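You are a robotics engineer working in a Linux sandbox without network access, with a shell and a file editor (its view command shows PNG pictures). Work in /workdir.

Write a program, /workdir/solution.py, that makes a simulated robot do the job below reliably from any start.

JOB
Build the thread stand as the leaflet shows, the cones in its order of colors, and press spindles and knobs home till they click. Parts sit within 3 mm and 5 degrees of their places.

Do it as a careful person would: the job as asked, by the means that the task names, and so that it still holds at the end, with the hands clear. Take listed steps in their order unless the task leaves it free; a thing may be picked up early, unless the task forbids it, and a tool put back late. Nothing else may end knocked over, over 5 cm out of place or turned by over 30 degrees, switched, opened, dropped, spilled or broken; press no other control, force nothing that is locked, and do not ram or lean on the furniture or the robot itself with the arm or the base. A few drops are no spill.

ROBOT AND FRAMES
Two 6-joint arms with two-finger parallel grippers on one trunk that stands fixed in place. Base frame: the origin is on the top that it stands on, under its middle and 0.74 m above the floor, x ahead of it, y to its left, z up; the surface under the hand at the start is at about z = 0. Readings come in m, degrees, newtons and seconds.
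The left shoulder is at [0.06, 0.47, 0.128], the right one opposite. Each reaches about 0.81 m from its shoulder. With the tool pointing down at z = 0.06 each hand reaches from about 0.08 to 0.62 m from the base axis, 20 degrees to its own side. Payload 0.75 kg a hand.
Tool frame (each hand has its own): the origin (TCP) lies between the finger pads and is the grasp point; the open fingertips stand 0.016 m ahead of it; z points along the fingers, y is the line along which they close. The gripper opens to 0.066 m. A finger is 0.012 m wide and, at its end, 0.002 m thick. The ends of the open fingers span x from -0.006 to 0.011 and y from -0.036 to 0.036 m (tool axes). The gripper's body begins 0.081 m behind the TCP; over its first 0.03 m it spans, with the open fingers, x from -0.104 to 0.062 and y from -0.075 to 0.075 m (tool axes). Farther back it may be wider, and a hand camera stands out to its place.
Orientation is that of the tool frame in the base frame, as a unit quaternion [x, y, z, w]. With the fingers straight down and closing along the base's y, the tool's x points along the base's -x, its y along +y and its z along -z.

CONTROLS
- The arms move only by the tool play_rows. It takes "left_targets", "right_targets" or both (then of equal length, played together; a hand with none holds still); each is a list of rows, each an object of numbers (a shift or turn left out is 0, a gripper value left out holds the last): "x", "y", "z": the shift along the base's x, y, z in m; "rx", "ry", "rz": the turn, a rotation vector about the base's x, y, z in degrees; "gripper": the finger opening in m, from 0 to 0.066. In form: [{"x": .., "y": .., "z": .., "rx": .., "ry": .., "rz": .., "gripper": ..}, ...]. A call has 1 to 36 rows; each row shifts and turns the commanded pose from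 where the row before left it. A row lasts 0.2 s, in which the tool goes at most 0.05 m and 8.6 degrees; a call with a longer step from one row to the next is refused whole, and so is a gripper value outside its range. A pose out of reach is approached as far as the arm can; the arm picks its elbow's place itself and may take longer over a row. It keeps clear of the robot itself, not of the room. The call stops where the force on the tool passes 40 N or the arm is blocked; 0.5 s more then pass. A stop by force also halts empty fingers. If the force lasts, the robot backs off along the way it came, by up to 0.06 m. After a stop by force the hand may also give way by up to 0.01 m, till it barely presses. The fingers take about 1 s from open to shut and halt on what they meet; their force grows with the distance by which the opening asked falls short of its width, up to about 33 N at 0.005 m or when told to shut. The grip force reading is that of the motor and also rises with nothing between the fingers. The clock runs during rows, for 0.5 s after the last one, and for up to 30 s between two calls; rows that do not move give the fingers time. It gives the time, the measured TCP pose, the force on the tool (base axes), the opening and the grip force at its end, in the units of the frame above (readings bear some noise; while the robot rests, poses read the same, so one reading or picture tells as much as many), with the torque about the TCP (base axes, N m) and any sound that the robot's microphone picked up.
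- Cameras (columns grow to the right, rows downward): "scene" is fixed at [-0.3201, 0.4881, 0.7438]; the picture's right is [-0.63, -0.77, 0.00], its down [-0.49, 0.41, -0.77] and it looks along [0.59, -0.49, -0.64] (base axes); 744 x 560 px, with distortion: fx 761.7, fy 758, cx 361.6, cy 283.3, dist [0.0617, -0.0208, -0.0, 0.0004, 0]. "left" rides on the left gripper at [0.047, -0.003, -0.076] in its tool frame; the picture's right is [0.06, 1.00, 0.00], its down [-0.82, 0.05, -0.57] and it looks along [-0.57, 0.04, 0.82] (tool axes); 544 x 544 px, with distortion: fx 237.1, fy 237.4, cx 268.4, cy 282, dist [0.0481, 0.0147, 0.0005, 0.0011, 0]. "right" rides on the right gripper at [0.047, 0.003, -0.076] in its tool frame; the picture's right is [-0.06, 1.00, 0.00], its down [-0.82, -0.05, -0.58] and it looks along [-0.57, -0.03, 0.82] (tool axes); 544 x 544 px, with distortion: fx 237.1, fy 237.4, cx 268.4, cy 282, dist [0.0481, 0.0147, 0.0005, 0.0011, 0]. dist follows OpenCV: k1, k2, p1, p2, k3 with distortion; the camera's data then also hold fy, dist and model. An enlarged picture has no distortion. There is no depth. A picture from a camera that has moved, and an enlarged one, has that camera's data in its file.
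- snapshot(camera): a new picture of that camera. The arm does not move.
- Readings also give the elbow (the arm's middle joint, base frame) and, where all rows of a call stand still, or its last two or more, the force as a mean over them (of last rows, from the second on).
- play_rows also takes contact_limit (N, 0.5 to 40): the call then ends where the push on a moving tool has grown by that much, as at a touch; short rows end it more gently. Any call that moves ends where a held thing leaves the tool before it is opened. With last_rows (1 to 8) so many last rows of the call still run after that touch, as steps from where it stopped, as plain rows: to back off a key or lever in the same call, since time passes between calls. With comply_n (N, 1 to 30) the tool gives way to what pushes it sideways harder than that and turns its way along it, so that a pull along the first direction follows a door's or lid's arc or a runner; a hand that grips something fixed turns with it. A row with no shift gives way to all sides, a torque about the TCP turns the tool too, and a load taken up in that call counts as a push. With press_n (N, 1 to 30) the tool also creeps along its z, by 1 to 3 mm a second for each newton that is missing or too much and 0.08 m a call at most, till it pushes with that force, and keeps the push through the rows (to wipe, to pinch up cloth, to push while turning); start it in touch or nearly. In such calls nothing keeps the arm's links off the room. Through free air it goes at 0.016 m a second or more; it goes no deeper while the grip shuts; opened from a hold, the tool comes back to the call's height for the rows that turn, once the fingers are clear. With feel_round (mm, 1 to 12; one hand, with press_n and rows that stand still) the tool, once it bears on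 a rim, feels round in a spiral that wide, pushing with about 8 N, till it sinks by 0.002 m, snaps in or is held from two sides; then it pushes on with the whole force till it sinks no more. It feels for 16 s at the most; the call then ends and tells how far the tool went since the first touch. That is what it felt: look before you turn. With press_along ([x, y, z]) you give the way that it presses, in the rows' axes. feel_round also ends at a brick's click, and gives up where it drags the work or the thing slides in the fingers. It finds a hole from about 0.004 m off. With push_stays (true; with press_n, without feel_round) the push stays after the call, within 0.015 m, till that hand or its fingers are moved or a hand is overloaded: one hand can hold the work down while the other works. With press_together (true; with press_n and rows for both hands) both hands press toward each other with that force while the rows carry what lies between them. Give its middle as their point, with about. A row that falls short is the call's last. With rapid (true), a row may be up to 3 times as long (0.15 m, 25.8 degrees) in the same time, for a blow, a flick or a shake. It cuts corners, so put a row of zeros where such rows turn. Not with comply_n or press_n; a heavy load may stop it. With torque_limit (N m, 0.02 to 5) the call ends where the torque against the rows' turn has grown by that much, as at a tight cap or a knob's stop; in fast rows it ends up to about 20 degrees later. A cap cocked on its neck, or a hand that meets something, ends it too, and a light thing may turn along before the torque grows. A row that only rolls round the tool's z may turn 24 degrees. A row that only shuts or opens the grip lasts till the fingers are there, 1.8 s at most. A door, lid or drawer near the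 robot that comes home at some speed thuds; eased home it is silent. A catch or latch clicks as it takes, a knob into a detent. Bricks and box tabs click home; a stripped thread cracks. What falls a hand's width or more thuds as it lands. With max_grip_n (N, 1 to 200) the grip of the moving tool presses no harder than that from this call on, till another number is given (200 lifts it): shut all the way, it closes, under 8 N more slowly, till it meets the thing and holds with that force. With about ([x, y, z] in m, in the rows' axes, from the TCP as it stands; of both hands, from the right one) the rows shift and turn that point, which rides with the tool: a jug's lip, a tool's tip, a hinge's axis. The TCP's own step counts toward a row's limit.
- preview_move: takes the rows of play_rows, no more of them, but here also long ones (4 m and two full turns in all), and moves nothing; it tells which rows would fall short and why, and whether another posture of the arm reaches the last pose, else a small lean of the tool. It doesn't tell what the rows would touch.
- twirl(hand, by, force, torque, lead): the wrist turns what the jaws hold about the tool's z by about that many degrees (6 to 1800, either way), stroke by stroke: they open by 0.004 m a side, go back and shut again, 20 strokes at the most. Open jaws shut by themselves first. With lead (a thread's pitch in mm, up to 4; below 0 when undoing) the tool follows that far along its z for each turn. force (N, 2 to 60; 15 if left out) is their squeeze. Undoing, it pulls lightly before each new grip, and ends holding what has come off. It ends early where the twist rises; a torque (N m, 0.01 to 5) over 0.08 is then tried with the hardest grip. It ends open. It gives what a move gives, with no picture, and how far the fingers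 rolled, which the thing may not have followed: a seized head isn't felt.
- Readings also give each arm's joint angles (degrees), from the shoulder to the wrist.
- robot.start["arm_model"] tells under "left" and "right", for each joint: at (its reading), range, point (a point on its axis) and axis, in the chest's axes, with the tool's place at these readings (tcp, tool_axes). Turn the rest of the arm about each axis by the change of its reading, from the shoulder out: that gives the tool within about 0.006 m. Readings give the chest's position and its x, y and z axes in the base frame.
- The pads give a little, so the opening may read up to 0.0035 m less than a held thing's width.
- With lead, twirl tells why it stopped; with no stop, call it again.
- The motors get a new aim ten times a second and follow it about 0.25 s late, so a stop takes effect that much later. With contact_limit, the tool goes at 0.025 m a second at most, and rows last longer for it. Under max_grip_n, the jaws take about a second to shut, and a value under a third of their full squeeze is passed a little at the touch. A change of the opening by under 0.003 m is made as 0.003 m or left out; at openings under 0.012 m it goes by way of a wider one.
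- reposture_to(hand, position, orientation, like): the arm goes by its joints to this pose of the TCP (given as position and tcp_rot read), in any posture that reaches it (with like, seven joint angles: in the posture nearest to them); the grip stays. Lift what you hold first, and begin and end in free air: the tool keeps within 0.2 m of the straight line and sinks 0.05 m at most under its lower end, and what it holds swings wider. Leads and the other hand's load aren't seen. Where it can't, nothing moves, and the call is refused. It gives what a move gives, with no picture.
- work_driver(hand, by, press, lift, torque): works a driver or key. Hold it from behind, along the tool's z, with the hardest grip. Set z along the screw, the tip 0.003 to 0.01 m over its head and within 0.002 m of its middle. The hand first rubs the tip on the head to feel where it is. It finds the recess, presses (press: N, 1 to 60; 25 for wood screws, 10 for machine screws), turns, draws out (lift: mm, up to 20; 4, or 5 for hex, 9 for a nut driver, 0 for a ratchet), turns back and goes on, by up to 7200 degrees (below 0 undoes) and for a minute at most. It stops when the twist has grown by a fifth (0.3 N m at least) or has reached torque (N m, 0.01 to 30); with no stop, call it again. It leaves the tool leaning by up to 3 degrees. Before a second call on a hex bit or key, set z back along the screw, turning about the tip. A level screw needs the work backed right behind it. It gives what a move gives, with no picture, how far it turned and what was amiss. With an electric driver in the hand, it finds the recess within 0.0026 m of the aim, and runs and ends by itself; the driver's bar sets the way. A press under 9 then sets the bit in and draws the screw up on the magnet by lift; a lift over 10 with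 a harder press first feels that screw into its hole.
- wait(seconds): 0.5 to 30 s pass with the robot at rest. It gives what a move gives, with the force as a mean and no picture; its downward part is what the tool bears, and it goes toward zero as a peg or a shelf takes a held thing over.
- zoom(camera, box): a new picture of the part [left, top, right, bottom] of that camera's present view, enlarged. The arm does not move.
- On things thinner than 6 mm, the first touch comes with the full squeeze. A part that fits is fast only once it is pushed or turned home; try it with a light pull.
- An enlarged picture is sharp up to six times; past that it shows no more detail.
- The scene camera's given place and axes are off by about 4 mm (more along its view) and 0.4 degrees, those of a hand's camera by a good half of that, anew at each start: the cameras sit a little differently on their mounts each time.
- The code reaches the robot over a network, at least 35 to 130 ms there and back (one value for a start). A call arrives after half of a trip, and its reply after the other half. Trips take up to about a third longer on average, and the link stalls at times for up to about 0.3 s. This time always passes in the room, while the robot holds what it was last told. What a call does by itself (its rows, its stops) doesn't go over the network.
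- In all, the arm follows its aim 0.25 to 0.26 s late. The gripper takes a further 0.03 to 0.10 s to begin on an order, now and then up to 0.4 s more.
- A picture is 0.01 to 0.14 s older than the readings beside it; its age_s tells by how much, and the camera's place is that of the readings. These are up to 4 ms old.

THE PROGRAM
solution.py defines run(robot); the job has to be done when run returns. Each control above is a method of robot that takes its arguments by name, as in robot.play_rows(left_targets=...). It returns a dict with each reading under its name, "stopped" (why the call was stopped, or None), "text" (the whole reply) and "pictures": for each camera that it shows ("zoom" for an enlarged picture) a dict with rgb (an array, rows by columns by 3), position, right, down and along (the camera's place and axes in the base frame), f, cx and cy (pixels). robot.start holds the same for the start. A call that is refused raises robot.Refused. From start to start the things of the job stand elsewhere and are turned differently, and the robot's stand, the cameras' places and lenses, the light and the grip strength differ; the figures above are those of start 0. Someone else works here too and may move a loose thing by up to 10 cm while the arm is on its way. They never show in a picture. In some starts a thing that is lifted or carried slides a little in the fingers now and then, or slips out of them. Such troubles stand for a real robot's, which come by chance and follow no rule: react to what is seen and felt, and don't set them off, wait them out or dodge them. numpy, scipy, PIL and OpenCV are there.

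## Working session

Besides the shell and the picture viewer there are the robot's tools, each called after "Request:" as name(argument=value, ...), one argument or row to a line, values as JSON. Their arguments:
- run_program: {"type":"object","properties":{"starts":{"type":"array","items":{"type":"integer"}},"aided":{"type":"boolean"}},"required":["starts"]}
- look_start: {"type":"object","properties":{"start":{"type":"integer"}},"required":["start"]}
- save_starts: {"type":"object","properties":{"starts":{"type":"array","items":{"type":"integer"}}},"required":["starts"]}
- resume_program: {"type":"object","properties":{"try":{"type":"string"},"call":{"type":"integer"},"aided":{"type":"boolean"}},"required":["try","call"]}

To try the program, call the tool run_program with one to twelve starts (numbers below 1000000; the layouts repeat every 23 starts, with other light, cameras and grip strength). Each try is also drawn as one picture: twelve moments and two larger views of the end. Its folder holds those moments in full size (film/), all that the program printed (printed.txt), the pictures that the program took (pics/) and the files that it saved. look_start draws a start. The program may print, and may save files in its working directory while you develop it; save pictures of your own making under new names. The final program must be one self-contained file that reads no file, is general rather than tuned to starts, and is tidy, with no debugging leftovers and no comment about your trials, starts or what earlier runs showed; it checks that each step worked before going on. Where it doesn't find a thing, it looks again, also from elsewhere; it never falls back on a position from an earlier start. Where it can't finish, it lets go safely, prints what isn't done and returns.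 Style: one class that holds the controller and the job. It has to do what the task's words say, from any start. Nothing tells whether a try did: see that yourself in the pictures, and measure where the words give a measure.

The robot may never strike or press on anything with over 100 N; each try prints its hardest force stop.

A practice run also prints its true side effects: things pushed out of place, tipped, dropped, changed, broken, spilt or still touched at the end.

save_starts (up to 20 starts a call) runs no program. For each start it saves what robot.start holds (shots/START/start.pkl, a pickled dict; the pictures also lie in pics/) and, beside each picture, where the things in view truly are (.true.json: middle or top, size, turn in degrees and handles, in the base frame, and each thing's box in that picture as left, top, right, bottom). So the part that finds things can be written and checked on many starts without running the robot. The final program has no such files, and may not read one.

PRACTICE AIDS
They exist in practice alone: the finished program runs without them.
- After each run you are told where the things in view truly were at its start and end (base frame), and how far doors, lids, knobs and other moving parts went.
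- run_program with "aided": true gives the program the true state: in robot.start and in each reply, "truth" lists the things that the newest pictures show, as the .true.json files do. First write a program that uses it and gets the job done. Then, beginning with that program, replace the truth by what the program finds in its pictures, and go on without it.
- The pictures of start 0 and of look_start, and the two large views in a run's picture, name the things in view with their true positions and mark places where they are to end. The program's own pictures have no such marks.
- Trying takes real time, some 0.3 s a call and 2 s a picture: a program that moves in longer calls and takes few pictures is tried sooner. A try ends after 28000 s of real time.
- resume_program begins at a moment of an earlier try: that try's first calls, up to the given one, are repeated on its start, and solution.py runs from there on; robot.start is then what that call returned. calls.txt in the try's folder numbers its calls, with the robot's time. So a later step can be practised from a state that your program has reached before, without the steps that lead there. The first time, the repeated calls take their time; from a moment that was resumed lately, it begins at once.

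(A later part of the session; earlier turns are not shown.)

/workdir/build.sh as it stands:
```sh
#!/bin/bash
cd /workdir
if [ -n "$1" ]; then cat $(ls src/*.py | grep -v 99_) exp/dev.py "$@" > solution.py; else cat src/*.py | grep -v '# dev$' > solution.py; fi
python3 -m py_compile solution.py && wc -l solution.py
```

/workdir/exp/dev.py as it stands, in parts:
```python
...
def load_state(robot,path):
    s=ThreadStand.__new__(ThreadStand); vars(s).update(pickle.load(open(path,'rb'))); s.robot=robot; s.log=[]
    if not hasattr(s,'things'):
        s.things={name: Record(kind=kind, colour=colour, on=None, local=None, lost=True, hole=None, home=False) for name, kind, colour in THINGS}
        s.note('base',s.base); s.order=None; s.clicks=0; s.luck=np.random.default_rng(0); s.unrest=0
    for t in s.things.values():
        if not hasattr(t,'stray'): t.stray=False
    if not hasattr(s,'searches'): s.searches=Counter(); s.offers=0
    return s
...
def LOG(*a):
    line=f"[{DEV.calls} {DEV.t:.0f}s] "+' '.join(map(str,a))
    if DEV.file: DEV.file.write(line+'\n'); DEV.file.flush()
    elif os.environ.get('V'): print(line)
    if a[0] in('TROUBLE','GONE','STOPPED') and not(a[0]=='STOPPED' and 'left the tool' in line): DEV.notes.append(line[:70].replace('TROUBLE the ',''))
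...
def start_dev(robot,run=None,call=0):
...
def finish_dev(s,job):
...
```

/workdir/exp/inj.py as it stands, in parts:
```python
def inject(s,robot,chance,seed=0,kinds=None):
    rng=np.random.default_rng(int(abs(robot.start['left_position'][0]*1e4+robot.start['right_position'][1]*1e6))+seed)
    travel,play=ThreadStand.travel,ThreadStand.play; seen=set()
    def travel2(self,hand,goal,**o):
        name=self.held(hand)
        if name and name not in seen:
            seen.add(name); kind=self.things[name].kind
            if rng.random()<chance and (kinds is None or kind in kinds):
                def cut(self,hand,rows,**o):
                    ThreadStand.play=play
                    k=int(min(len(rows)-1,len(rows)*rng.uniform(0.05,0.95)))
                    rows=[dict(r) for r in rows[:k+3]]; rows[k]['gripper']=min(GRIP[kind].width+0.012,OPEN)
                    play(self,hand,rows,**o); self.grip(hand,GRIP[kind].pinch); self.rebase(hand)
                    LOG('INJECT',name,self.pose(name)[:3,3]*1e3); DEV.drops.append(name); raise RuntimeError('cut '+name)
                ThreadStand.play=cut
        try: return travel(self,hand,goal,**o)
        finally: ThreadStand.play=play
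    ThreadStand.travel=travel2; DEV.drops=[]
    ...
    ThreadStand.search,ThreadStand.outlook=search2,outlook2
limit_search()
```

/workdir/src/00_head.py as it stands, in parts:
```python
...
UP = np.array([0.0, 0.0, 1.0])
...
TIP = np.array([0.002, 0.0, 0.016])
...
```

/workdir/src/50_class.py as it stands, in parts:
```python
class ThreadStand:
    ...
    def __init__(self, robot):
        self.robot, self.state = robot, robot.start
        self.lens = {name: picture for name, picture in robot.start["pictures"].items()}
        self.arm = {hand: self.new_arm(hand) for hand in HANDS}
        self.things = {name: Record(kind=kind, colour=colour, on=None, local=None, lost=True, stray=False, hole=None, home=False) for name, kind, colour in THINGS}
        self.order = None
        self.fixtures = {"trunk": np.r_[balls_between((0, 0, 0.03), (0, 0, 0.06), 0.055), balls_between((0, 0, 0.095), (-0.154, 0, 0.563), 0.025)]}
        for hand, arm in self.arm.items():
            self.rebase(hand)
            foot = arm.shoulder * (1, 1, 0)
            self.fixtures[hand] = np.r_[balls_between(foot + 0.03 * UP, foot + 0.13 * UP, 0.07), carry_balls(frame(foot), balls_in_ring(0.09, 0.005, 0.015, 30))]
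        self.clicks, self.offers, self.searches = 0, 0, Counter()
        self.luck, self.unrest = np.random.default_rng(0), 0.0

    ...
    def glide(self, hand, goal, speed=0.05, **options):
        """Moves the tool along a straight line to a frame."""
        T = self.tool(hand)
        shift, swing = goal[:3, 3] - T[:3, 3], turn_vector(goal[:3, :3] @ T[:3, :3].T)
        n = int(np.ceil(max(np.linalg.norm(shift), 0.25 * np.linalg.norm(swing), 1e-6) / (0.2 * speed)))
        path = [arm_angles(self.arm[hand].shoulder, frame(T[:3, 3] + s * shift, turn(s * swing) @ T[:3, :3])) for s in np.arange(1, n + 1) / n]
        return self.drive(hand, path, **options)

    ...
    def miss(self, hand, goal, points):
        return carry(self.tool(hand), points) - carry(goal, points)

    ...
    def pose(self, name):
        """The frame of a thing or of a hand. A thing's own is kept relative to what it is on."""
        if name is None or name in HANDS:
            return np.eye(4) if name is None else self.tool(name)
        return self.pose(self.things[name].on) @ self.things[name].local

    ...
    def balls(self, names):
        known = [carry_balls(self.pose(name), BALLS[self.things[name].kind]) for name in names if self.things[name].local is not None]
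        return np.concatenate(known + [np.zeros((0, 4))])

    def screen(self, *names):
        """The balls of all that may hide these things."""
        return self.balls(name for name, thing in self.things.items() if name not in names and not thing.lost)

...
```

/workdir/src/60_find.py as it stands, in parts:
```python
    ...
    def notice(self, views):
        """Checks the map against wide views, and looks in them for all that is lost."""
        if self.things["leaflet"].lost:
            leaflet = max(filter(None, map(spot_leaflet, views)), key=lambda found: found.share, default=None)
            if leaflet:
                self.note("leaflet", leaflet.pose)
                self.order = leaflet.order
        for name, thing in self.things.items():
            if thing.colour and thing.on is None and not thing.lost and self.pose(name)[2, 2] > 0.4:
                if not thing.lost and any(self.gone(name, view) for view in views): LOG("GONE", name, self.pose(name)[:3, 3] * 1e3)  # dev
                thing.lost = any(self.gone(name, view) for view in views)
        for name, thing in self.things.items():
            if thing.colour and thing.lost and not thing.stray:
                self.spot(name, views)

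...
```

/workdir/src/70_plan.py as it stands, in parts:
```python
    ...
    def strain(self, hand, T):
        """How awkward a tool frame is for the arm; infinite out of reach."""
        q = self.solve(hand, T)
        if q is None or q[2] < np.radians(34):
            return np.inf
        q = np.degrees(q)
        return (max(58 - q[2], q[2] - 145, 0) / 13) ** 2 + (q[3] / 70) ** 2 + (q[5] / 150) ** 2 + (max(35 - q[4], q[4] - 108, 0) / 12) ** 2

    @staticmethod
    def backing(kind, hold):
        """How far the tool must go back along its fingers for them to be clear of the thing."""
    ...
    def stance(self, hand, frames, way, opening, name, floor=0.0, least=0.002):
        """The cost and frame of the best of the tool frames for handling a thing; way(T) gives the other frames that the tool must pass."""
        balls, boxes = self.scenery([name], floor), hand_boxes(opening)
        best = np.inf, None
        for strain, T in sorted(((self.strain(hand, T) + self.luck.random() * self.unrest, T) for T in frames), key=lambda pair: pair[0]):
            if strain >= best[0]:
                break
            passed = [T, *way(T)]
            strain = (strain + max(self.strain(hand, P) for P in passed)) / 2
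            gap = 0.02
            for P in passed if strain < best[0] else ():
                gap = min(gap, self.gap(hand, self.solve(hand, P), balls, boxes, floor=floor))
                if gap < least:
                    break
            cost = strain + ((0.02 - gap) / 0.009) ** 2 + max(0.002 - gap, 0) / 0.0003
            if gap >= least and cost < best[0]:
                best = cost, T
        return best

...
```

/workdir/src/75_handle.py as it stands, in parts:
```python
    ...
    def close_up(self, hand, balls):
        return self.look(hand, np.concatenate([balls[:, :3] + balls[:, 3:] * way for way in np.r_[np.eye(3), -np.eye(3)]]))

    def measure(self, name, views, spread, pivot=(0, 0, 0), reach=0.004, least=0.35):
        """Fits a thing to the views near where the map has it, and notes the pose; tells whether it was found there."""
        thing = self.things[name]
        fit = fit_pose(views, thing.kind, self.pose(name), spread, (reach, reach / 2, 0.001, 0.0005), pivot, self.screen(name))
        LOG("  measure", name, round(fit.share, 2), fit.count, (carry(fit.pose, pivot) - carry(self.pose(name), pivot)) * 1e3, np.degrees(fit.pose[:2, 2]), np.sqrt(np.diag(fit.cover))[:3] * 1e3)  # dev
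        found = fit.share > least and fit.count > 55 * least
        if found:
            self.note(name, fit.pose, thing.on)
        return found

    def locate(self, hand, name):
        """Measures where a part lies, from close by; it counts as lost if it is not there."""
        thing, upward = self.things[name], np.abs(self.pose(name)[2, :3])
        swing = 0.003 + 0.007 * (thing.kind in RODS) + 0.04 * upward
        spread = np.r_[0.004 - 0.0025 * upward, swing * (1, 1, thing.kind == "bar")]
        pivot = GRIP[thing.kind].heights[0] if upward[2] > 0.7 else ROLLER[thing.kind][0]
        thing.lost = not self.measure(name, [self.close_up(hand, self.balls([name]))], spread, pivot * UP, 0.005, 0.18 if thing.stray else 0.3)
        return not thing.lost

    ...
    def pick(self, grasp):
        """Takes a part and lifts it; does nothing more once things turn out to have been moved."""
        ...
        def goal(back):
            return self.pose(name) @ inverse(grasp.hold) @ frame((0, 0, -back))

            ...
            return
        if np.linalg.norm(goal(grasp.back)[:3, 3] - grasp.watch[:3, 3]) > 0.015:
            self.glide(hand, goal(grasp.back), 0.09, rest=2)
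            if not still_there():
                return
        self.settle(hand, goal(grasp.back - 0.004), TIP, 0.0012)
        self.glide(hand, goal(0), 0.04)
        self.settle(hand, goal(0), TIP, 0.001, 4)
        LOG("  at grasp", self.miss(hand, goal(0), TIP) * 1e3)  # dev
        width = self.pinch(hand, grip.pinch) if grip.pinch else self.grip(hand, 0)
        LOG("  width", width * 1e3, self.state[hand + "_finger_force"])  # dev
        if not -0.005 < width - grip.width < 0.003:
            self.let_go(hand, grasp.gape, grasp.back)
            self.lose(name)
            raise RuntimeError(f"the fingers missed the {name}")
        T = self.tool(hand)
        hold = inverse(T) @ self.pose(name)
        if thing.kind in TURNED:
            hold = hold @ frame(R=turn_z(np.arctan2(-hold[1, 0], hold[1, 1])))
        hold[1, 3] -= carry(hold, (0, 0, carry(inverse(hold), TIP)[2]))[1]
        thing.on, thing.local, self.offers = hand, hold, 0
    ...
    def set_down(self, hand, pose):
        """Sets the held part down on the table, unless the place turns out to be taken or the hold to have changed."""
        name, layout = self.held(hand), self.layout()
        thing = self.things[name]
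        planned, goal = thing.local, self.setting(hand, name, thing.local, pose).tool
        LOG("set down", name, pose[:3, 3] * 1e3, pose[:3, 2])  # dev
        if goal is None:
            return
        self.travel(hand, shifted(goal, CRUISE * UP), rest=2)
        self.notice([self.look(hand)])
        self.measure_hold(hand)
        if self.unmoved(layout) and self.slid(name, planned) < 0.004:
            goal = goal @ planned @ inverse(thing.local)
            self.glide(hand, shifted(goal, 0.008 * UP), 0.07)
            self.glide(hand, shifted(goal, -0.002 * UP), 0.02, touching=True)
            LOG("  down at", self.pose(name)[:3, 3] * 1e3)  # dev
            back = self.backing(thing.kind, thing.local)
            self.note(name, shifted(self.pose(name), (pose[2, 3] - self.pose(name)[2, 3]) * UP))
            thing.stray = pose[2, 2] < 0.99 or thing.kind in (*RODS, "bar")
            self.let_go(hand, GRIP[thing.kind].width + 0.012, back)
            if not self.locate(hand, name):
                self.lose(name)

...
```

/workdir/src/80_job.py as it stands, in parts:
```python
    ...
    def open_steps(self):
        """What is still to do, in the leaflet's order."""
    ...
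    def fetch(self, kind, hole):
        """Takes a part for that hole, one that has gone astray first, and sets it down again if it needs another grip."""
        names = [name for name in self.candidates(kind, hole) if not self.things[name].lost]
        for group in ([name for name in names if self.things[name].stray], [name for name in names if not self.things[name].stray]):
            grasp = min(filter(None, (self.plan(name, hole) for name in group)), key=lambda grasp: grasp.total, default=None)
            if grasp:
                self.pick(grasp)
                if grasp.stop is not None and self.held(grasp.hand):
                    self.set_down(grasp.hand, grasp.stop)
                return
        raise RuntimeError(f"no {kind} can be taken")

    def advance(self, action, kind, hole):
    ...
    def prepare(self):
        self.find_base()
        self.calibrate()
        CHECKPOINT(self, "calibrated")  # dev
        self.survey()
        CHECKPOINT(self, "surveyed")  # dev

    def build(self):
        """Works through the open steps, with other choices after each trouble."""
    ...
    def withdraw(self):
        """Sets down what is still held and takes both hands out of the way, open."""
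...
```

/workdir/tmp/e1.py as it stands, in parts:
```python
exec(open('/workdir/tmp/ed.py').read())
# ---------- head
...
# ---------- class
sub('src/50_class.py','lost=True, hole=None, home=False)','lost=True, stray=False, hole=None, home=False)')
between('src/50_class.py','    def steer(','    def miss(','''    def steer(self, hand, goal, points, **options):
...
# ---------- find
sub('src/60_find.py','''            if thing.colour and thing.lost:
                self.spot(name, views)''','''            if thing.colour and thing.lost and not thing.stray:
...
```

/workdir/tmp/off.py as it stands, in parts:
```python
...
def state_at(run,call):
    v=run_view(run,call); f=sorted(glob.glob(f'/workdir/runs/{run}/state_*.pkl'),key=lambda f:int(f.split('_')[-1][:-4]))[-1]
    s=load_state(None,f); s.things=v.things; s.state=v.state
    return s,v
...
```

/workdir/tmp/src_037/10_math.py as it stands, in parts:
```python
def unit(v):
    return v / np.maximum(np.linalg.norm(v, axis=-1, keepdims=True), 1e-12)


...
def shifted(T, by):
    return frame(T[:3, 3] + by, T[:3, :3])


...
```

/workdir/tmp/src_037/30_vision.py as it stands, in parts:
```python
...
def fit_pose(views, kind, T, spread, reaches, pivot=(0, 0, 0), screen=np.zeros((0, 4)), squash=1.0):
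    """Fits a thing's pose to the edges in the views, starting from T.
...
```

View /workdir/tmp/m.png

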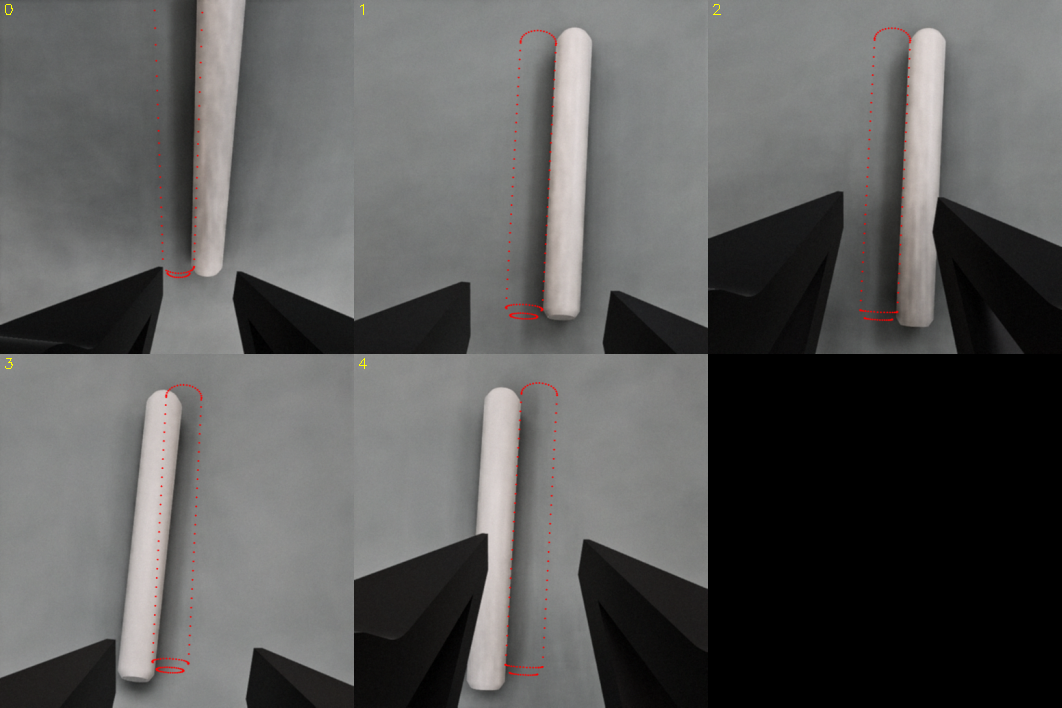

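```bash
cd /workdir && cp -r src tmp/src_052 && cat tmp/ed.py && python3 - <<'E'
exec(open('tmp/ed.py').read())
import inspect
def rep(f,a,b):
    s=open('src/'+f).read(); assert s.count(a)==1,(f,a,s.count(a)); open('src/'+f,'w').write(s.replace(a,b))
rep('60_find.py',"and not thing.lost and self.pose(name)[2, 2] > 0.4:","and not thing.lost and self.pose(name)[2, 2] > 0.95:")
rep('50_class.py',"self.luck, self.unrest = np.random.default_rng(0), 0.0","self.luck, self.unrest, self.shunned = np.random.default_rng(0), 0.0, []")
rep('70_plan.py','''    @staticmethod
    def backing(''','''    def reluctance(self, T):
        """What trouble adds to a tool frame's cost: something by chance, and much where the hand has failed before."""
        failures = sum(np.linalg.norm((T - other)[:3, 3]) < 0.03 and np.abs(T - other).max() < 0.25 for other in self.shunned)
        return self.luck.random() * self.unrest + 12 * failures

    @staticmethod
    def backing(''')
rep('70_plan.py',"self.strain(hand, T) + self.luck.random() * self.unrest, T)","self.strain(hand, T) + self.reluctance(T), T)")
rep('75_handle.py','''    def measure(self, name, views, spread, pivot=(0, 0, 0), reach=0.004, least=0.35):
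        """Fits a thing to the views near where the map has it, and notes the pose; tells whether it was found there."""
        thing = self.things[name]
        fit = fit_pose(views, thing.kind, self.pose(name), spread, (reach, reach / 2, 0.001, 0.0005), pivot, self.screen(name))
''','''    def measure(self, name, views, spread, pivot=(0, 0, 0), reach=0.004, least=0.35, shifts=(0,)):
        """Fits a thing to the views near where the map has it, and notes the pose; tells whether it was found there."""
        thing = self.things[name]
        fit = max((fit_pose(views, thing.kind, shifted(self.pose(name), shift), spread, (reach, reach / 2, 0.001, 0.0005), pivot, self.screen(name))
                   for shift in shifts), key=lambda fit: fit.count)
''')
rep('75_handle.py','''        """Measures where a part lies, from close by; it counts as lost if it is not there."""
        thing, upward = self.things[name], np.abs(self.pose(name)[2, :3])
''','''        """Measures where a part is, from close by; one on its side may have rolled. It counts as lost if it is not there."""
        thing, upward = self.things[name], np.abs(self.pose(name)[2, :3])
        rolls = np.array([0] if upward[2] > 0.7 else [0, -0.01, 0.01, -0.02, 0.02])
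''')
rep('75_handle.py','''        thing.lost = not self.measure(name, [self.close_up(hand, self.balls([name]))], spread, pivot * UP, 0.005, 0.18 if thing.stray else 0.3)
''','''        view = self.close_up(hand, self.balls([name]) + (0, 0, 0, rolls.max() / 2))
        thing.lost = not self.measure(name, [view], spread, pivot * UP, 0.005, 0.18 if thing.stray else 0.3,
                                      np.outer(rolls, unit(np.cross(UP, self.pose(name)[:3, 2]))))
''')
rep('75_handle.py','''        LOG("  at grasp", self.miss(hand, goal(0), TIP) * 1e3)  # dev
''','''        LOG("  at grasp", self.miss(hand, goal(0), TIP) * 1e3)  # dev
        if np.linalg.norm(self.miss(hand, goal(0), TIP)) > 0.006:
            self.glide(hand, goal(grasp.back), 0.06)
            raise RuntimeError(f"the {hand} hand did not reach the {name}")
''')
rep('75_handle.py','''            self.glide(hand, shifted(goal, 0.008 * UP), 0.07)
''','''            self.glide(hand, shifted(goal, 0.008 * UP), 0.07)
            if np.linalg.norm(self.miss(hand, goal, TIP)) > 0.018:
                self.shunned.append(goal)
                raise RuntimeError(f"the {hand} hand did not reach the table")
''')
rep('80_job.py','''                self.pick(grasp)
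                if grasp.stop''','''                try:
                    self.pick(grasp)
                except RuntimeError:
                    self.shunned.append(grasp.tool)
                    raise
                if grasp.stop''')
s=open('exp/dev.py').read()
s=s.replace("    if not hasattr(s,'searches')","    if not hasattr(s,'shunned'): s.shunned=[]\n    if not hasattr(s,'searches')")
open('exp/dev.py','w').write(s)
E
cat > exp/j1.py <<'E'
def run(robot):
    s=start_dev(robot,'053_start70',623)
    global STOP_AT
    STOP_AT='post'
    finish_dev(s,s.build)
E
./build.sh exp/j1.py; cat > tmp/a.py <<'E'
exec(open('/workdir/tmp/off.py').read())
os.environ['V']='1'
for c in (233,235,238,247,250):
    s,v=state_at('053_start71',c); s.close_up=lambda *a:v
    s.locate('left','spindle 1')
E
python3 tmp/a.py
```

```text
def sub(f,a,b,n=1):
    f='/workdir/'+f; s=open(f).read(); assert a in s,(f,a); open(f,'w').write(s.replace(a,b,n))
def between(f,a,b,new):
    f='/workdir/'+f; s=open(f).read(); i=s.index(a); j=s.index(b,i) if b else len(s); open(f,'w').write(s[:i]+new+s[j:])
2057 solution.py
[0 0s]   measure spindle 1 0.84 69 [-0.5  10.73  0.82] [57.29  0.45] [0.37 0.04 0.26]
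[0 0s]   measure spindle 1 0.8 109 [-0.28 12.15  0.87] [57.29  0.61] [0.38 0.02 0.13]
[0 0s]   measure spindle 1 0.73 77 [ 1.32 11.68  1.3 ] [57.29  0.61] [0.34 0.02 0.06]
[0 0s]   measure spindle 1 0.78 102 [-4.07  8.78  1.07] [-57.25   2.38] [0.4  0.04 0.12]
[0 0s]   measure spindle 1 0.57 54 [-2.33 12.15  0.56] [-57.25   2.33] [0.39 0.05 0.15]
```

Request:
resume_program(
  try="053_start70",
  call=623,
)

```text
start 70: the program ran to its end; ended at 1194 s after 121 calls; force stops 0; side effects: none; picture: runs/055_start70/film.png
truly, at the start (base frame, m): thread stand base middle [0.262, -0.024, 0.011], turned -87.0 degrees; felt pad middle [0.4, -0.06, 0.005], turned 110.0 degrees; embroidery cone middle [0.328, -0.312, 0.035], turned 16.0 degrees; embroidery cone middle [0.309, 0.249, 0.035], turned -86.0 degrees; felt pad middle [0.445, -0.171, 0.005], turned -73.0 degrees; embroidery cone middle [0.141, -0.249, 0.035], turned -74.0 degrees; felt pad middle [0.425, -0.431, 0.005], turned 124.0 degrees; embroidery cone middle [0.122, 0.136, 0.035], turned -126.0 degrees; thread guide bar middle [0.473, 0.059, 0.017], turned -86.0 degrees; guide post middle [0.227, 0.373, 0.091], turned -85.0 degrees; guide post middle [0.235, 0.283, 0.091], turned -85.0 degrees; spindle middle [0.183, 0.369, 0.053], turned -85.0 degrees; spindle middle [0.187, 0.324, 0.053], turned -85.0 degrees; spindle middle [0.191, 0.28, 0.053], turned -85.0 degrees; spindle middle [0.231, 0.328, 0.053], turned -85.0 degrees; post knob middle [0.125, -0.169, 0.01], turned 94.0 degrees
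truly, at the end (base frame, m): thread stand base middle [0.262, -0.024, 0.011], turned -87.0 degrees; felt pad middle [0.263, 0.069, 0.026], turned 105.0 degrees; embroidery cone middle [0.265, 0.069, 0.066], turned 48.0 degrees; embroidery cone middle [0.266, 0.008, 0.066], turned -138.0 degrees; felt pad middle [0.267, 0.007, 0.026], turned 173.0 degrees; thread guide bar middle [0.473, 0.059, 0.017], turned -86.0 degrees; guide post middle [0.227, 0.373, 0.091], turned -85.0 degrees; guide post middle [0.235, 0.283, 0.091], turned -85.0 degrees; spindle middle [0.266, 0.007, 0.054], turned -143.0 degrees; spindle middle [0.263, 0.069, 0.054], turned -34.0 degrees; post knob middle [0.125, -0.169, 0.01], turned 94.0 degrees; post knob middle [0.112, -0.054, 0.01], turned -45.0 degrees; batten rest middle [0.473, 0.059, 0.006], turned -86.0 degrees; parts block middle [0.209, 0.326, 0.012], turned -85.0 degrees; leaflet middle [0.625, 0.074, 0.133], turned -91.0 degrees
[636 1044s] right hand did not reach the blue cone
finished calls 744 cpu 15
```

```bash
cd /workdir && sed -i 's/def inject(s,robot,chance,seed=0,kinds=None):/def inject(s,robot,chance,seed=0,kinds=None,late=0.95):/; s/rng.uniform(0.05,0.95)/rng.uniform(0.05,late)/' exp/inj.py && sed -i 's/^limit_search()/limit_search(260)/' exp/inj.py && cat > exp/fc.py <<'E'
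def run(robot):
    s=start_dev(robot); inject(s,robot,0.55,0,('cone','bar'),0.6)
    def job():
        s.prepare(); s.build(); s.withdraw()
        if s.open_steps(): raise RuntimeError(str(s.open_steps()[:2]))
    finish_dev(s,job)
E
./build.sh exp/inj.py exp/fc.py
```

```text
2088 solution.py
```

Request:
run_program(
  starts=[75,76,77,78,79,80,81,82,83,84],
)

```text
start 75: the program ran to its end; ended at 1244 s after 769 calls; force stops 0; side effects: none; picture: runs/056_start75/film.png
truly, at the start (base frame, m): thread stand base middle [0.249, 0.077, 0.011], turned 101.0 degrees; felt pad middle [0.501, -0.204, 0.005], turned -115.0 degrees; embroidery cone middle [0.271, -0.345, 0.035], turned 35.0 degrees; felt pad middle [0.36, -0.181, 0.005], turned -172.0 degrees; embroidery cone middle [0.365, 0.324, 0.035], turned 143.0 degrees; felt pad middle [0.102, -0.211, 0.005], turned 19.0 degrees; embroidery cone middle [0.18, -0.229, 0.035], turned 100.0 degrees; felt pad middle [0.167, -0.352, 0.005], turned -96.0 degrees; embroidery cone middle [0.36, 0.184, 0.035], turned 2.0 degrees; thread guide bar middle [0.415, 0.05, 0.017], turned -90.0 degrees; guide post middle [0.113, 0.306, 0.091], turned -89.0 degrees; guide post middle [0.115, 0.216, 0.091], turned -89.0 degrees; spindle middle [0.069, 0.305, 0.053], turned -89.0 degrees; spindle middle [0.07, 0.26, 0.053], turned -89.0 degrees; spindle middle [0.071, 0.215, 0.053], turned -89.0 degrees; spindle middle [0.114, 0.261, 0.053], turned -89.0 degrees
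truly, at the end (base frame, m): thread stand base middle [0.249, 0.077, 0.011], turned 101.0 degrees; felt pad middle [0.26, -0.015, 0.026], turned -146.0 degrees; embroidery cone middle [0.261, -0.015, 0.066], turned 65.0 degrees; felt pad middle [0.225, 0.167, 0.026], turned -147.0 degrees; embroidery cone middle [0.249, 0.045, 0.066], turned 125.0 degrees; felt pad middle [0.237, 0.106, 0.026], turned 27.0 degrees; embroidery cone middle [0.237, 0.107, 0.066], turned 176.0 degrees; felt pad middle [0.249, 0.045, 0.026], turned 173.0 degrees; embroidery cone middle [0.224, 0.168, 0.066], turned 30.0 degrees; thread guide bar middle [0.243, 0.076, 0.161], turned -79.0 degrees; guide post middle [0.214, 0.221, 0.092], turned -71.0 degrees; guide post middle [0.271, -0.069, 0.092], turned -82.0 degrees; spindle middle [0.26, -0.015, 0.054], turned -150.0 degrees; spindle middle [0.237, 0.106, 0.054], turned 26.0 degrees; spindle middle [0.249, 0.046, 0.054], turned -11.0 degrees; spindle middle [0.225, 0.167, 0.054], turned -92.0 degrees
[458 771s] TROUBLE cut red cone; [535 888s] TROUBLE cut green cone
finished calls 769 cpu 146

start 76: the program ran to its end; ended at 1260 s after 801 calls; force stops 0; side effects: none; picture: runs/056_start76/film.png
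truly, at the start (base frame, m): thread stand base middle [0.291, 0.007, 0.011], turned -90.0 degrees; felt pad middle [0.362, -0.373, 0.005], turned -107.0 degrees; embroidery cone middle [0.36, 0.234, 0.035], turned 42.0 degrees; felt pad middle [0.237, -0.401, 0.005], turned 87.0 degrees; embroidery cone middle [0.125, -0.076, 0.035], turned -173.0 degrees; felt pad middle [0.154, -0.151, 0.005], turned -91.0 degrees; embroidery cone middle [0.521, -0.311, 0.035], turned 13.0 degrees; felt pad middle [0.302, -0.268, 0.005], turned 96.0 degrees; embroidery cone middle [0.449, -0.211, 0.035], turned 179.0 degrees; thread guide bar middle [0.465, 0.082, 0.017], turned -94.0 degrees; guide post middle [0.193, 0.276, 0.091], turned -123.0 degrees; guide post middle [0.144, 0.2, 0.091], turned -123.0 degrees; spindle middle [0.156, 0.3, 0.053], turned -123.0 degrees; spindle middle [0.131, 0.262, 0.053], turned -123.0 degrees; spindle middle [0.107, 0.224, 0.053], turned -123.0 degrees; spindle middle [0.168, 0.238, 0.053], turned -123.0 degrees
truly, at the end (base frame, m): thread stand base middle [0.291, 0.007, 0.011], turned -90.0 degrees; felt pad middle [0.296, -0.024, 0.026], turned -6.0 degrees; embroidery cone middle [0.297, 0.101, 0.066], turned 12.0 degrees; felt pad middle [0.297, -0.086, 0.026], turned 121.0 degrees; embroidery cone middle [0.297, 0.039, 0.066], turned 157.0 degrees; felt pad middle [0.297, 0.1, 0.026], turned -44.0 degrees; embroidery cone middle [0.298, -0.025, 0.066], turned 125.0 degrees; felt pad middle [0.296, 0.038, 0.026], turned -16.0 degrees; embroidery cone middle [0.298, -0.086, 0.066], turned -179.0 degrees; thread guide bar middle [0.296, 0.007, 0.161], turned -90.0 degrees; guide post middle [0.296, 0.155, 0.092], turned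 -115.0 degrees; guide post middle [0.297, -0.141, 0.092], turned -128.0 degrees; spindle middle [0.297, -0.086, 0.054], turned -131.0 degrees; spindle middle [0.297, 0.038, 0.054], turned -146.0 degrees; spindle middle [0.297, -0.024, 0.054], turned -160.0 degrees; spindle middle [0.297, 0.1, 0.054], turned -91.0 degrees
[388 613s] TROUBLE cut green cone; [454 712s] TROUBLE cut blue cone; [513 805s] TROUBLE cut red cone; [670 1056s] TROUBLE cut bar
finished calls 801 cpu 125

start 77: the program ran to its end; ended at 1284 s after 812 calls; force stops 0; side effects: none; picture: runs/056_start77/film.png
truly, at the start (base frame, m): thread stand base middle [0.252, 0.025, 0.011], turned -87.0 degrees; felt pad middle [0.344, -0.27, 0.005], turned -165.0 degrees; embroidery cone middle [0.106, 0.072, 0.035], turned 88.0 degrees; felt pad middle [0.504, -0.338, 0.005], turned 83.0 degrees; embroidery cone middle [0.343, 0.155, 0.035], turned -79.0 degrees; felt pad middle [0.372, 0.027, 0.005], turned -57.0 degrees; embroidery cone middle [0.459, -0.246, 0.035], turned 74.0 degrees; felt pad middle [0.431, -0.419, 0.005], turned 171.0 degrees; embroidery cone middle [0.44, 0.243, 0.035], turned -170.0 degrees; thread guide bar middle [0.47, -0.021, 0.017], turned -88.0 degrees; guide post middle [0.267, 0.389, 0.091], turned -78.0 degrees; guide post middle [0.286, 0.301, 0.091], turned -78.0 degrees; spindle middle [0.224, 0.38, 0.053], turned -78.0 degrees; spindle middle [0.233, 0.336, 0.053], turned -78.0 degrees; spindle middle [0.243, 0.292, 0.053], turned -78.0 degrees; spindle middle [0.276, 0.345, 0.053], turned -78.0 degrees
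truly, at the end (base frame, m): thread stand base middle [0.252, 0.025, 0.011], turned -87.0 degrees; felt pad middle [0.256, 0.056, 0.026], turned 95.0 degrees; embroidery cone middle [0.253, 0.117, 0.066], turned 132.0 degrees; felt pad middle [0.259, -0.006, 0.026], turned 131.0 degrees; embroidery cone middle [0.257, 0.057, 0.066], turned -97.0 degrees; felt pad middle [0.253, 0.118, 0.026], turned -60.0 degrees; embroidery cone middle [0.259, -0.005, 0.066], turned 104.0 degrees; felt pad middle [0.262, -0.068, 0.026], turned -138.0 degrees; embroidery cone middle [0.263, -0.067, 0.066], turned -11.0 degrees; thread guide bar middle [0.258, 0.024, 0.161], turned -87.0 degrees; guide post middle [0.251, 0.173, 0.092], turned -117.0 degrees; guide post middle [0.265, -0.123, 0.092], turned -116.0 degrees; spindle middle [0.262, -0.068, 0.054], turned -124.0 degrees; spindle middle [0.259, -0.006, 0.054], turned -136.0 degrees; spindle middle [0.253, 0.118, 0.054], turned -87.0 degrees; post knob middle [0.251, 0.173, 0.175], turned 98.0 degrees
[199 353s] spindle 4 did not go in; [421 665s] TROUBLE cut green cone; [480 759s] TROUBLE cut blue cone; [623 965s] post 2 did not go in; [655 1008s] TROUBLE cut bar
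finished calls 812 cpu 146

start 78: the program ran to its end; ended at 1626 s after 955 calls; force stops 0; side effects: none; picture: runs/056_start78/film.png
truly, at the start (base frame, m): thread stand base middle [0.2, 0.039, 0.011], turned -83.0 degrees; felt pad middle [0.293, -0.358, 0.005], turned 125.0 degrees; embroidery cone middle [0.445, -0.245, 0.035], turned 67.0 degrees; felt pad middle [0.21, -0.324, 0.005], turned 123.0 degrees; embroidery cone middle [0.302, 0.104, 0.035], turned -87.0 degrees; felt pad middle [0.337, -0.189, 0.005], turned -112.0 degrees; embroidery cone middle [0.095, -0.213, 0.035], turned -19.0 degrees; felt pad middle [0.068, -0.316, 0.005], turned 53.0 degrees; embroidery cone middle [0.196, -0.202, 0.035], turned -120.0 degrees; thread guide bar middle [0.387, 0.087, 0.017], turned -81.0 degrees; guide post middle [0.222, 0.367, 0.091], turned -104.0 degrees; guide post middle [0.201, 0.279, 0.091], turned -104.0 degrees; spindle middle [0.18, 0.377, 0.053], turned -104.0 degrees; spindle middle [0.169, 0.334, 0.053], turned -104.0 degrees; spindle middle [0.158, 0.29, 0.053], turned -104.0 degrees; spindle middle [0.212, 0.323, 0.053], turned -104.0 degrees
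truly, at the end (base frame, m): thread stand base middle [0.2, 0.039, 0.011], turned -83.0 degrees; felt pad middle [0.195, 0.132, 0.026], turned 117.0 degrees; embroidery cone middle [0.195, 0.133, 0.066], turned 43.0 degrees; felt pad middle [0.21, 0.009, 0.026], turned 169.0 degrees; embroidery cone middle [0.201, 0.071, 0.066], turned 65.0 degrees; felt pad middle [0.202, 0.071, 0.026], turned 145.0 degrees; embroidery cone middle [0.21, 0.01, 0.066], turned -30.0 degrees; felt pad middle [0.217, -0.052, 0.026], turned 42.0 degrees; embroidery cone middle [0.218, -0.053, 0.066], turned -106.0 degrees; thread guide bar middle [0.206, 0.04, 0.161], turned -83.0 degrees; guide post middle [0.188, 0.187, 0.092], turned -140.0 degrees; guide post middle [0.224, -0.107, 0.092], turned -106.0 degrees; spindle middle [0.21, 0.009, 0.054], turned -163.0 degrees; spindle middle [0.202, 0.071, 0.054], turned -173.0 degrees; spindle middle [0.217, -0.052, 0.054], turned -170.0 degrees; spindle middle [0.195, 0.132, 0.054], turned -99.0 degrees
[492 834s] TROUBLE cut red cone; [592 1005s] TROUBLE cut yellow cone; [618 1062s] fingers missed the yellow cone; [718 1228s] post 1 is not seen at its seat; [795 1349s] TROUBLE cut bar
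finished calls 955 cpu 206

start 79: the program ran to its end; ended at 2779 s after 1500 calls; force stops 0; side effects: none; picture: runs/056_start79/film.png
truly, at the start (base frame, m): thread stand base middle [0.274, 0.0, 0.011], turned -90.0 degrees; felt pad middle [0.086, -0.077, 0.005], turned -178.0 degrees; embroidery cone middle [0.427, -0.223, 0.035], turned -54.0 degrees; felt pad middle [0.346, -0.23, 0.005], turned 27.0 degrees; embroidery cone middle [0.379, 0.067, 0.035], turned 156.0 degrees; felt pad middle [0.383, -0.138, 0.005], turned -80.0 degrees; embroidery cone middle [0.119, -0.001, 0.035], turned 53.0 degrees; felt pad middle [0.345, -0.326, 0.005], turned 108.0 degrees; embroidery cone middle [0.471, 0.257, 0.035], turned -22.0 degrees; thread guide bar middle [0.471, 0.005, 0.017], turned -93.0 degrees; guide post middle [0.201, 0.335, 0.091], turned -59.0 degrees; guide post middle [0.247, 0.258, 0.091], turned -59.0 degrees; spindle middle [0.163, 0.313, 0.053], turned -59.0 degrees; spindle middle [0.186, 0.274, 0.053], turned -59.0 degrees; spindle middle [0.209, 0.235, 0.053], turned -59.0 degrees; spindle middle [0.224, 0.297, 0.053], turned -59.0 degrees
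truly, at the end (base frame, m): thread stand base middle [0.273, 0.02, 0.011], turned -90.0 degrees; felt pad middle [0.279, 0.113, 0.026], turned -159.0 degrees; embroidery cone middle [0.279, 0.113, 0.066], turned -48.0 degrees; felt pad middle [0.279, -0.01, 0.026], turned 43.0 degrees; embroidery cone middle [0.279, 0.05, 0.066], turned 138.0 degrees; felt pad middle [0.28, -0.072, 0.026], turned -51.0 degrees; embroidery cone middle [0.28, -0.01, 0.066], turned 157.0 degrees; felt pad middle [0.28, 0.051, 0.026], turned 24.0 degrees; embroidery cone middle [0.279, -0.071, 0.066], turned 54.0 degrees; thread guide bar middle [0.47, 0.004, 0.017], turned -93.0 degrees; guide post middle [0.475, -0.212, 0.006], turned -29.0 degrees; guide post middle [0.098, -0.16, 0.006], turned 90.0 degrees; spindle middle [0.28, -0.073, 0.054], turned -125.0 degrees; spindle middle [0.28, -0.011, 0.054], turned -171.0 degrees; spindle middle [0.279, 0.051, 0.054], turned -148.0 degrees; spindle middle [0.279, 0.113, 0.054], turned -91.0 degrees
[435 725s] TROUBLE cut green cone; [511 860s] TROUBLE cut blue cone; [616 1053s] TROUBLE cut yellow cone; [719 1242s] post 1 is not seen at its seat; [1158 2212s] base is not where it was; [1164 2216s] base is not where it was; [1170 2222s] base is not where it was; [1176 2228s] base is not where it was; [1182 2235s] base is not where it was; [1188 2242s] base is not where it was
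GAVE UP: [('fit', 'post', 5), ('fit', 'post', 0)] calls 1500 cpu 519

start 80: the program ran to its end; ended at 1308 s after 833 calls; force stops 0; side effects: none; picture: runs/056_start80/film.png
truly, at the start (base frame, m): thread stand base middle [0.245, -0.002, 0.011], turned -90.0 degrees; felt pad middle [0.144, -0.122, 0.005], turned -176.0 degrees; embroidery cone middle [0.357, 0.023, 0.035], turned -89.0 degrees; felt pad middle [0.513, -0.348, 0.005], turned 0.0 degrees; embroidery cone middle [0.395, 0.159, 0.035], turned 159.0 degrees; felt pad middle [0.353, -0.124, 0.005], turned 164.0 degrees; embroidery cone middle [0.357, -0.213, 0.035], turned 62.0 degrees; felt pad middle [0.322, -0.331, 0.005], turned 10.0 degrees; embroidery cone middle [0.447, 0.313, 0.035], turned 78.0 degrees; thread guide bar middle [0.484, -0.015, 0.017], turned -91.0 degrees; guide post middle [0.225, 0.391, 0.091], turned -69.0 degrees; guide post middle [0.257, 0.307, 0.091], turned -69.0 degrees; spindle middle [0.184, 0.376, 0.053], turned -69.0 degrees; spindle middle [0.2, 0.333, 0.053], turned -69.0 degrees; spindle middle [0.216, 0.291, 0.053], turned -69.0 degrees; spindle middle [0.241, 0.349, 0.053], turned -69.0 degrees
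truly, at the end (base frame, m): thread stand base middle [0.245, -0.002, 0.011], turned -90.0 degrees; felt pad middle [0.251, 0.091, 0.026], turned 163.0 degrees; embroidery cone middle [0.251, 0.09, 0.066], turned 11.0 degrees; felt pad middle [0.252, 0.028, 0.026], turned -66.0 degrees; embroidery cone middle [0.251, 0.03, 0.066], turned 118.0 degrees; felt pad middle [0.251, -0.095, 0.026], turned 179.0 degrees; embroidery cone middle [0.251, -0.034, 0.066], turned 83.0 degrees; felt pad middle [0.252, -0.033, 0.026], turned 39.0 degrees; embroidery cone middle [0.252, -0.095, 0.066], turned 168.0 degrees; thread guide bar middle [0.251, -0.003, 0.161], turned -90.0 degrees; guide post middle [0.251, 0.146, 0.092], turned -100.0 degrees; guide post middle [0.251, -0.15, 0.092], turned -159.0 degrees; spindle middle [0.251, -0.033, 0.054], turned -154.0 degrees; spindle middle [0.251, 0.029, 0.054], turned -16.0 degrees; spindle middle [0.251, -0.095, 0.054], turned 165.0 degrees; spindle middle [0.251, 0.091, 0.054], turned -37.0 degrees
[370 592s] TROUBLE cut green cone; [450 731s] TROUBLE cut blue cone; [545 884s] TROUBLE cut yellow cone; [688 1089s] TROUBLE cut bar; [716 1149s] left hand did not reach the bar
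finished calls 833 cpu 131

start 81: the program ran to its end; ended at 1248 s after 770 calls; force stops 0; side effects: none; picture: runs/056_start81/film.png
truly, at the start (base frame, m): thread stand base middle [0.265, -0.003, 0.011], turned -91.0 degrees; felt pad middle [0.375, -0.146, 0.005], turned 152.0 degrees; embroidery cone middle [0.391, -0.049, 0.035], turned -3.0 degrees; felt pad middle [0.443, -0.356, 0.005], turned -109.0 degrees; embroidery cone middle [0.02, 0.134, 0.035], turned 65.0 degrees; felt pad middle [0.324, -0.443, 0.005], turned -127.0 degrees; embroidery cone middle [0.287, -0.238, 0.035], turned -127.0 degrees; felt pad middle [0.242, -0.375, 0.005], turned -83.0 degrees; embroidery cone middle [0.38, 0.243, 0.035], turned -19.0 degrees; thread guide bar middle [0.465, 0.064, 0.017], turned -89.0 degrees; guide post middle [0.304, 0.326, 0.091], turned -92.0 degrees; guide post middle [0.301, 0.236, 0.091], turned -92.0 degrees; spindle middle [0.26, 0.327, 0.053], turned -92.0 degrees; spindle middle [0.259, 0.282, 0.053], turned -92.0 degrees; spindle middle [0.257, 0.237, 0.053], turned -92.0 degrees; spindle middle [0.303, 0.281, 0.053], turned -92.0 degrees
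truly, at the end (base frame, m): thread stand base middle [0.265, -0.003, 0.011], turned -91.0 degrees; felt pad middle [0.271, 0.028, 0.026], turned 49.0 degrees; embroidery cone middle [0.272, 0.089, 0.066], turned -14.0 degrees; felt pad middle [0.27, -0.035, 0.026], turned -55.0 degrees; embroidery cone middle [0.272, 0.028, 0.066], turned 109.0 degrees; felt pad middle [0.27, -0.096, 0.026], turned -64.0 degrees; embroidery cone middle [0.271, -0.034, 0.066], turned -74.0 degrees; felt pad middle [0.273, 0.09, 0.026], turned 163.0 degrees; embroidery cone middle [0.271, -0.096, 0.066], turned -103.0 degrees; thread guide bar middle [0.272, -0.003, 0.161], turned -91.0 degrees; guide post middle [0.269, -0.151, 0.092], turned -123.0 degrees; guide post middle [0.273, 0.145, 0.092], turned -99.0 degrees; spindle middle [0.27, -0.096, 0.054], turned -122.0 degrees; spindle middle [0.271, 0.028, 0.054], turned -161.0 degrees; spindle middle [0.271, -0.034, 0.054], turned -161.0 degrees; spindle middle [0.272, 0.09, 0.054], turned -86.0 degrees
[194 362s] spindle 4 did not go in; [409 668s] TROUBLE cut green cone; [534 868s] TROUBLE cut yellow cone; [642 1036s] TROUBLE cut bar
finished calls 770 cpu 121

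start 82: the program ran to its end; ended at 1464 s after 873 calls; force stops 0; side effects: none; picture: runs/056_start82/film.png
truly, at the start (base frame, m): thread stand base middle [0.239, 0.01, 0.011], turned -71.0 degrees; felt pad middle [0.184, -0.307, 0.005], turned -99.0 degrees; embroidery cone middle [0.156, -0.213, 0.035], turned -40.0 degrees; felt pad middle [0.416, -0.378, 0.005], turned -169.0 degrees; embroidery cone middle [0.129, 0.246, 0.035], turned 100.0 degrees; felt pad middle [0.276, -0.369, 0.005], turned -13.0 degrees; embroidery cone middle [0.455, -0.206, 0.035], turned -40.0 degrees; felt pad middle [0.313, -0.231, 0.005], turned -161.0 degrees; embroidery cone middle [0.383, 0.178, 0.035], turned 167.0 degrees; thread guide bar middle [0.463, 0.03, 0.017], turned -96.0 degrees; guide post middle [0.292, 0.378, 0.091], turned -78.0 degrees; guide post middle [0.312, 0.29, 0.091], turned -78.0 degrees; spindle middle [0.249, 0.369, 0.053], turned -78.0 degrees; spindle middle [0.259, 0.325, 0.053], turned -78.0 degrees; spindle middle [0.269, 0.281, 0.053], turned -78.0 degrees; spindle middle [0.302, 0.334, 0.053], turned -78.0 degrees
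truly, at the end (base frame, m): thread stand base middle [0.239, 0.01, 0.011], turned -71.0 degrees; felt pad middle [0.275, -0.075, 0.026], turned -30.0 degrees; embroidery cone middle [0.215, 0.1, 0.066], turned -101.0 degrees; felt pad middle [0.236, 0.041, 0.026], turned 144.0 degrees; embroidery cone middle [0.235, 0.042, 0.066], turned 124.0 degrees; felt pad middle [0.215, 0.101, 0.026], turned -123.0 degrees; embroidery cone middle [0.256, -0.018, 0.066], turned 175.0 degrees; felt pad middle [0.255, -0.017, 0.026], turned -136.0 degrees; embroidery cone middle [0.276, -0.077, 0.066], turned 124.0 degrees; thread guide bar middle [0.245, 0.012, 0.161], turned -71.0 degrees; guide post middle [0.197, 0.152, 0.092], turned -125.0 degrees; guide post middle [0.293, -0.128, 0.092], turned -112.0 degrees; spindle middle [0.275, -0.076, 0.054], turned -124.0 degrees; spindle middle [0.255, -0.017, 0.054], turned -160.0 degrees; spindle middle [0.235, 0.041, 0.054], turned -160.0 degrees; spindle middle [0.215, 0.1, 0.054], turned -103.0 degrees
[381 621s] TROUBLE cut green cone; [456 756s] TROUBLE cut blue cone; [519 867s] TROUBLE cut red cone; [572 950s] TROUBLE cut yellow cone; [720 1197s] TROUBLE cut bar
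finished calls 873 cpu 170

start 83: the program ran to its end; ended at 1471 s after 876 calls; force stops 0; side effects: none; picture: runs/056_start83/film.png
truly, at the start (base frame, m): thread stand base middle [0.233, 0.083, 0.011], turned -91.0 degrees; felt pad middle [0.231, -0.324, 0.005], turned -5.0 degrees; embroidery cone middle [0.106, -0.116, 0.035], turned 159.0 degrees; felt pad middle [0.28, -0.24, 0.005], turned -56.0 degrees; embroidery cone middle [0.376, 0.289, 0.035], turned -169.0 degrees; felt pad middle [0.318, -0.16, 0.005], turned 99.0 degrees; embroidery cone middle [0.442, -0.272, 0.035], turned -68.0 degrees; felt pad middle [0.017, -0.148, 0.005], turned -160.0 degrees; embroidery cone middle [0.351, 0.106, 0.035], turned -174.0 degrees; thread guide bar middle [0.437, 0.038, 0.017], turned -88.0 degrees; guide post middle [0.27, 0.43, 0.091], turned -93.0 degrees; guide post middle [0.265, 0.34, 0.091], turned -93.0 degrees; spindle middle [0.226, 0.433, 0.053], turned -93.0 degrees; spindle middle [0.224, 0.388, 0.053], turned -93.0 degrees; spindle middle [0.221, 0.343, 0.053], turned -93.0 degrees; spindle middle [0.268, 0.385, 0.053], turned -93.0 degrees
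truly, at the end (base frame, m): thread stand base middle [0.233, 0.083, 0.011], turned -91.0 degrees; felt pad middle [0.238, -0.01, 0.026], turned 23.0 degrees; embroidery cone middle [0.241, 0.175, 0.066], turned 120.0 degrees; felt pad middle [0.239, 0.052, 0.026], turned -160.0 degrees; embroidery cone middle [0.239, 0.114, 0.066], turned 167.0 degrees; felt pad middle [0.239, 0.114, 0.026], turned 170.0 degrees; embroidery cone middle [0.239, 0.051, 0.066], turned -16.0 degrees; felt pad middle [0.242, 0.176, 0.026], turned -123.0 degrees; embroidery cone middle [0.238, -0.01, 0.066], turned 143.0 degrees; thread guide bar middle [0.24, 0.083, 0.161], turned -91.0 degrees; guide post middle [0.236, -0.065, 0.092], turned -150.0 degrees; guide post middle [0.242, 0.231, 0.092], turned -113.0 degrees; spindle middle [0.237, -0.01, 0.054], turned -147.0 degrees; spindle middle [0.24, 0.114, 0.054], turned -149.0 degrees; spindle middle [0.239, 0.052, 0.054], turned -154.0 degrees; spindle middle [0.241, 0.176, 0.054], turned -90.0 degrees
[396 675s] TROUBLE cut green cone; [515 870s] TROUBLE cut red cone; [587 990s] TROUBLE cut yellow cone; [723 1218s] TROUBLE cut bar
finished calls 876 cpu 185

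start 84: the program ran to its end; ended at 1518 s after 913 calls; force stops 1, the hardest at 54 N; side effects: none; picture: runs/056_start84/film.png
truly, at the start (base frame, m): thread stand base middle [0.265, 0.002, 0.011], turned -89.0 degrees; felt pad middle [0.152, -0.108, 0.005], turned -59.0 degrees; embroidery cone middle [0.228, -0.298, 0.035], turned -3.0 degrees; felt pad middle [0.439, -0.246, 0.005], turned 112.0 degrees; embroidery cone middle [0.366, 0.18, 0.035], turned 130.0 degrees; felt pad middle [0.391, -0.167, 0.005], turned 111.0 degrees; embroidery cone middle [0.367, 0.059, 0.035], turned 154.0 degrees; felt pad middle [0.376, -0.339, 0.005], turned 23.0 degrees; embroidery cone middle [0.286, 0.333, 0.035], turned -82.0 degrees; thread guide bar middle [0.459, -0.038, 0.017], turned -87.0 degrees; guide post middle [0.182, 0.355, 0.091], turned -69.0 degrees; guide post middle [0.214, 0.271, 0.091], turned -69.0 degrees; spindle middle [0.14, 0.339, 0.053], turned -69.0 degrees; spindle middle [0.157, 0.297, 0.053], turned -69.0 degrees; spindle middle [0.173, 0.255, 0.053], turned -69.0 degrees; spindle middle [0.198, 0.313, 0.053], turned -69.0 degrees
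truly, at the end (base frame, m): thread stand base middle [0.265, 0.002, 0.011], turned -89.0 degrees; felt pad middle [0.269, 0.094, 0.026], turned -41.0 degrees; embroidery cone middle [0.269, 0.095, 0.066], turned 172.0 degrees; felt pad middle [0.272, -0.03, 0.026], turned 129.0 degrees; embroidery cone middle [0.271, 0.033, 0.066], turned 100.0 degrees; felt pad middle [0.273, -0.091, 0.026], turned 138.0 degrees; embroidery cone middle [0.273, -0.029, 0.066], turned 162.0 degrees; felt pad middle [0.271, 0.033, 0.026], turned -68.0 degrees; embroidery cone middle [0.274, -0.092, 0.066], turned -175.0 degrees; thread guide bar middle [0.271, 0.001, 0.161], turned -89.0 degrees; guide post middle [0.268, 0.15, 0.092], turned -74.0 degrees; guide post middle [0.274, -0.146, 0.092], turned 176.0 degrees; spindle middle [0.272, -0.029, 0.054], turned -147.0 degrees; spindle middle [0.27, 0.033, 0.054], turned -31.0 degrees; spindle middle [0.273, -0.091, 0.054], turned 162.0 degrees; spindle middle [0.269, 0.095, 0.054], turned -93.0 degrees
[315 518s] GONE pad 4 [ 387.59 -167.56   -0.69]; [391 622s] TROUBLE cut green cone; [420 678s] green cone is not seen in the fingers; [428 701s] left hand did not reach the table; [436 716s] STOPPED stopped in row 6 (left hand): the force on the tool; [482 796s] TROUBLE cut blue cone; [573 965s] TROUBLE cut red cone; [636 1066s] TROUBLE cut yellow cone; [776 1296s] TROUBLE cut bar
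finished calls 913 cpu 181
```

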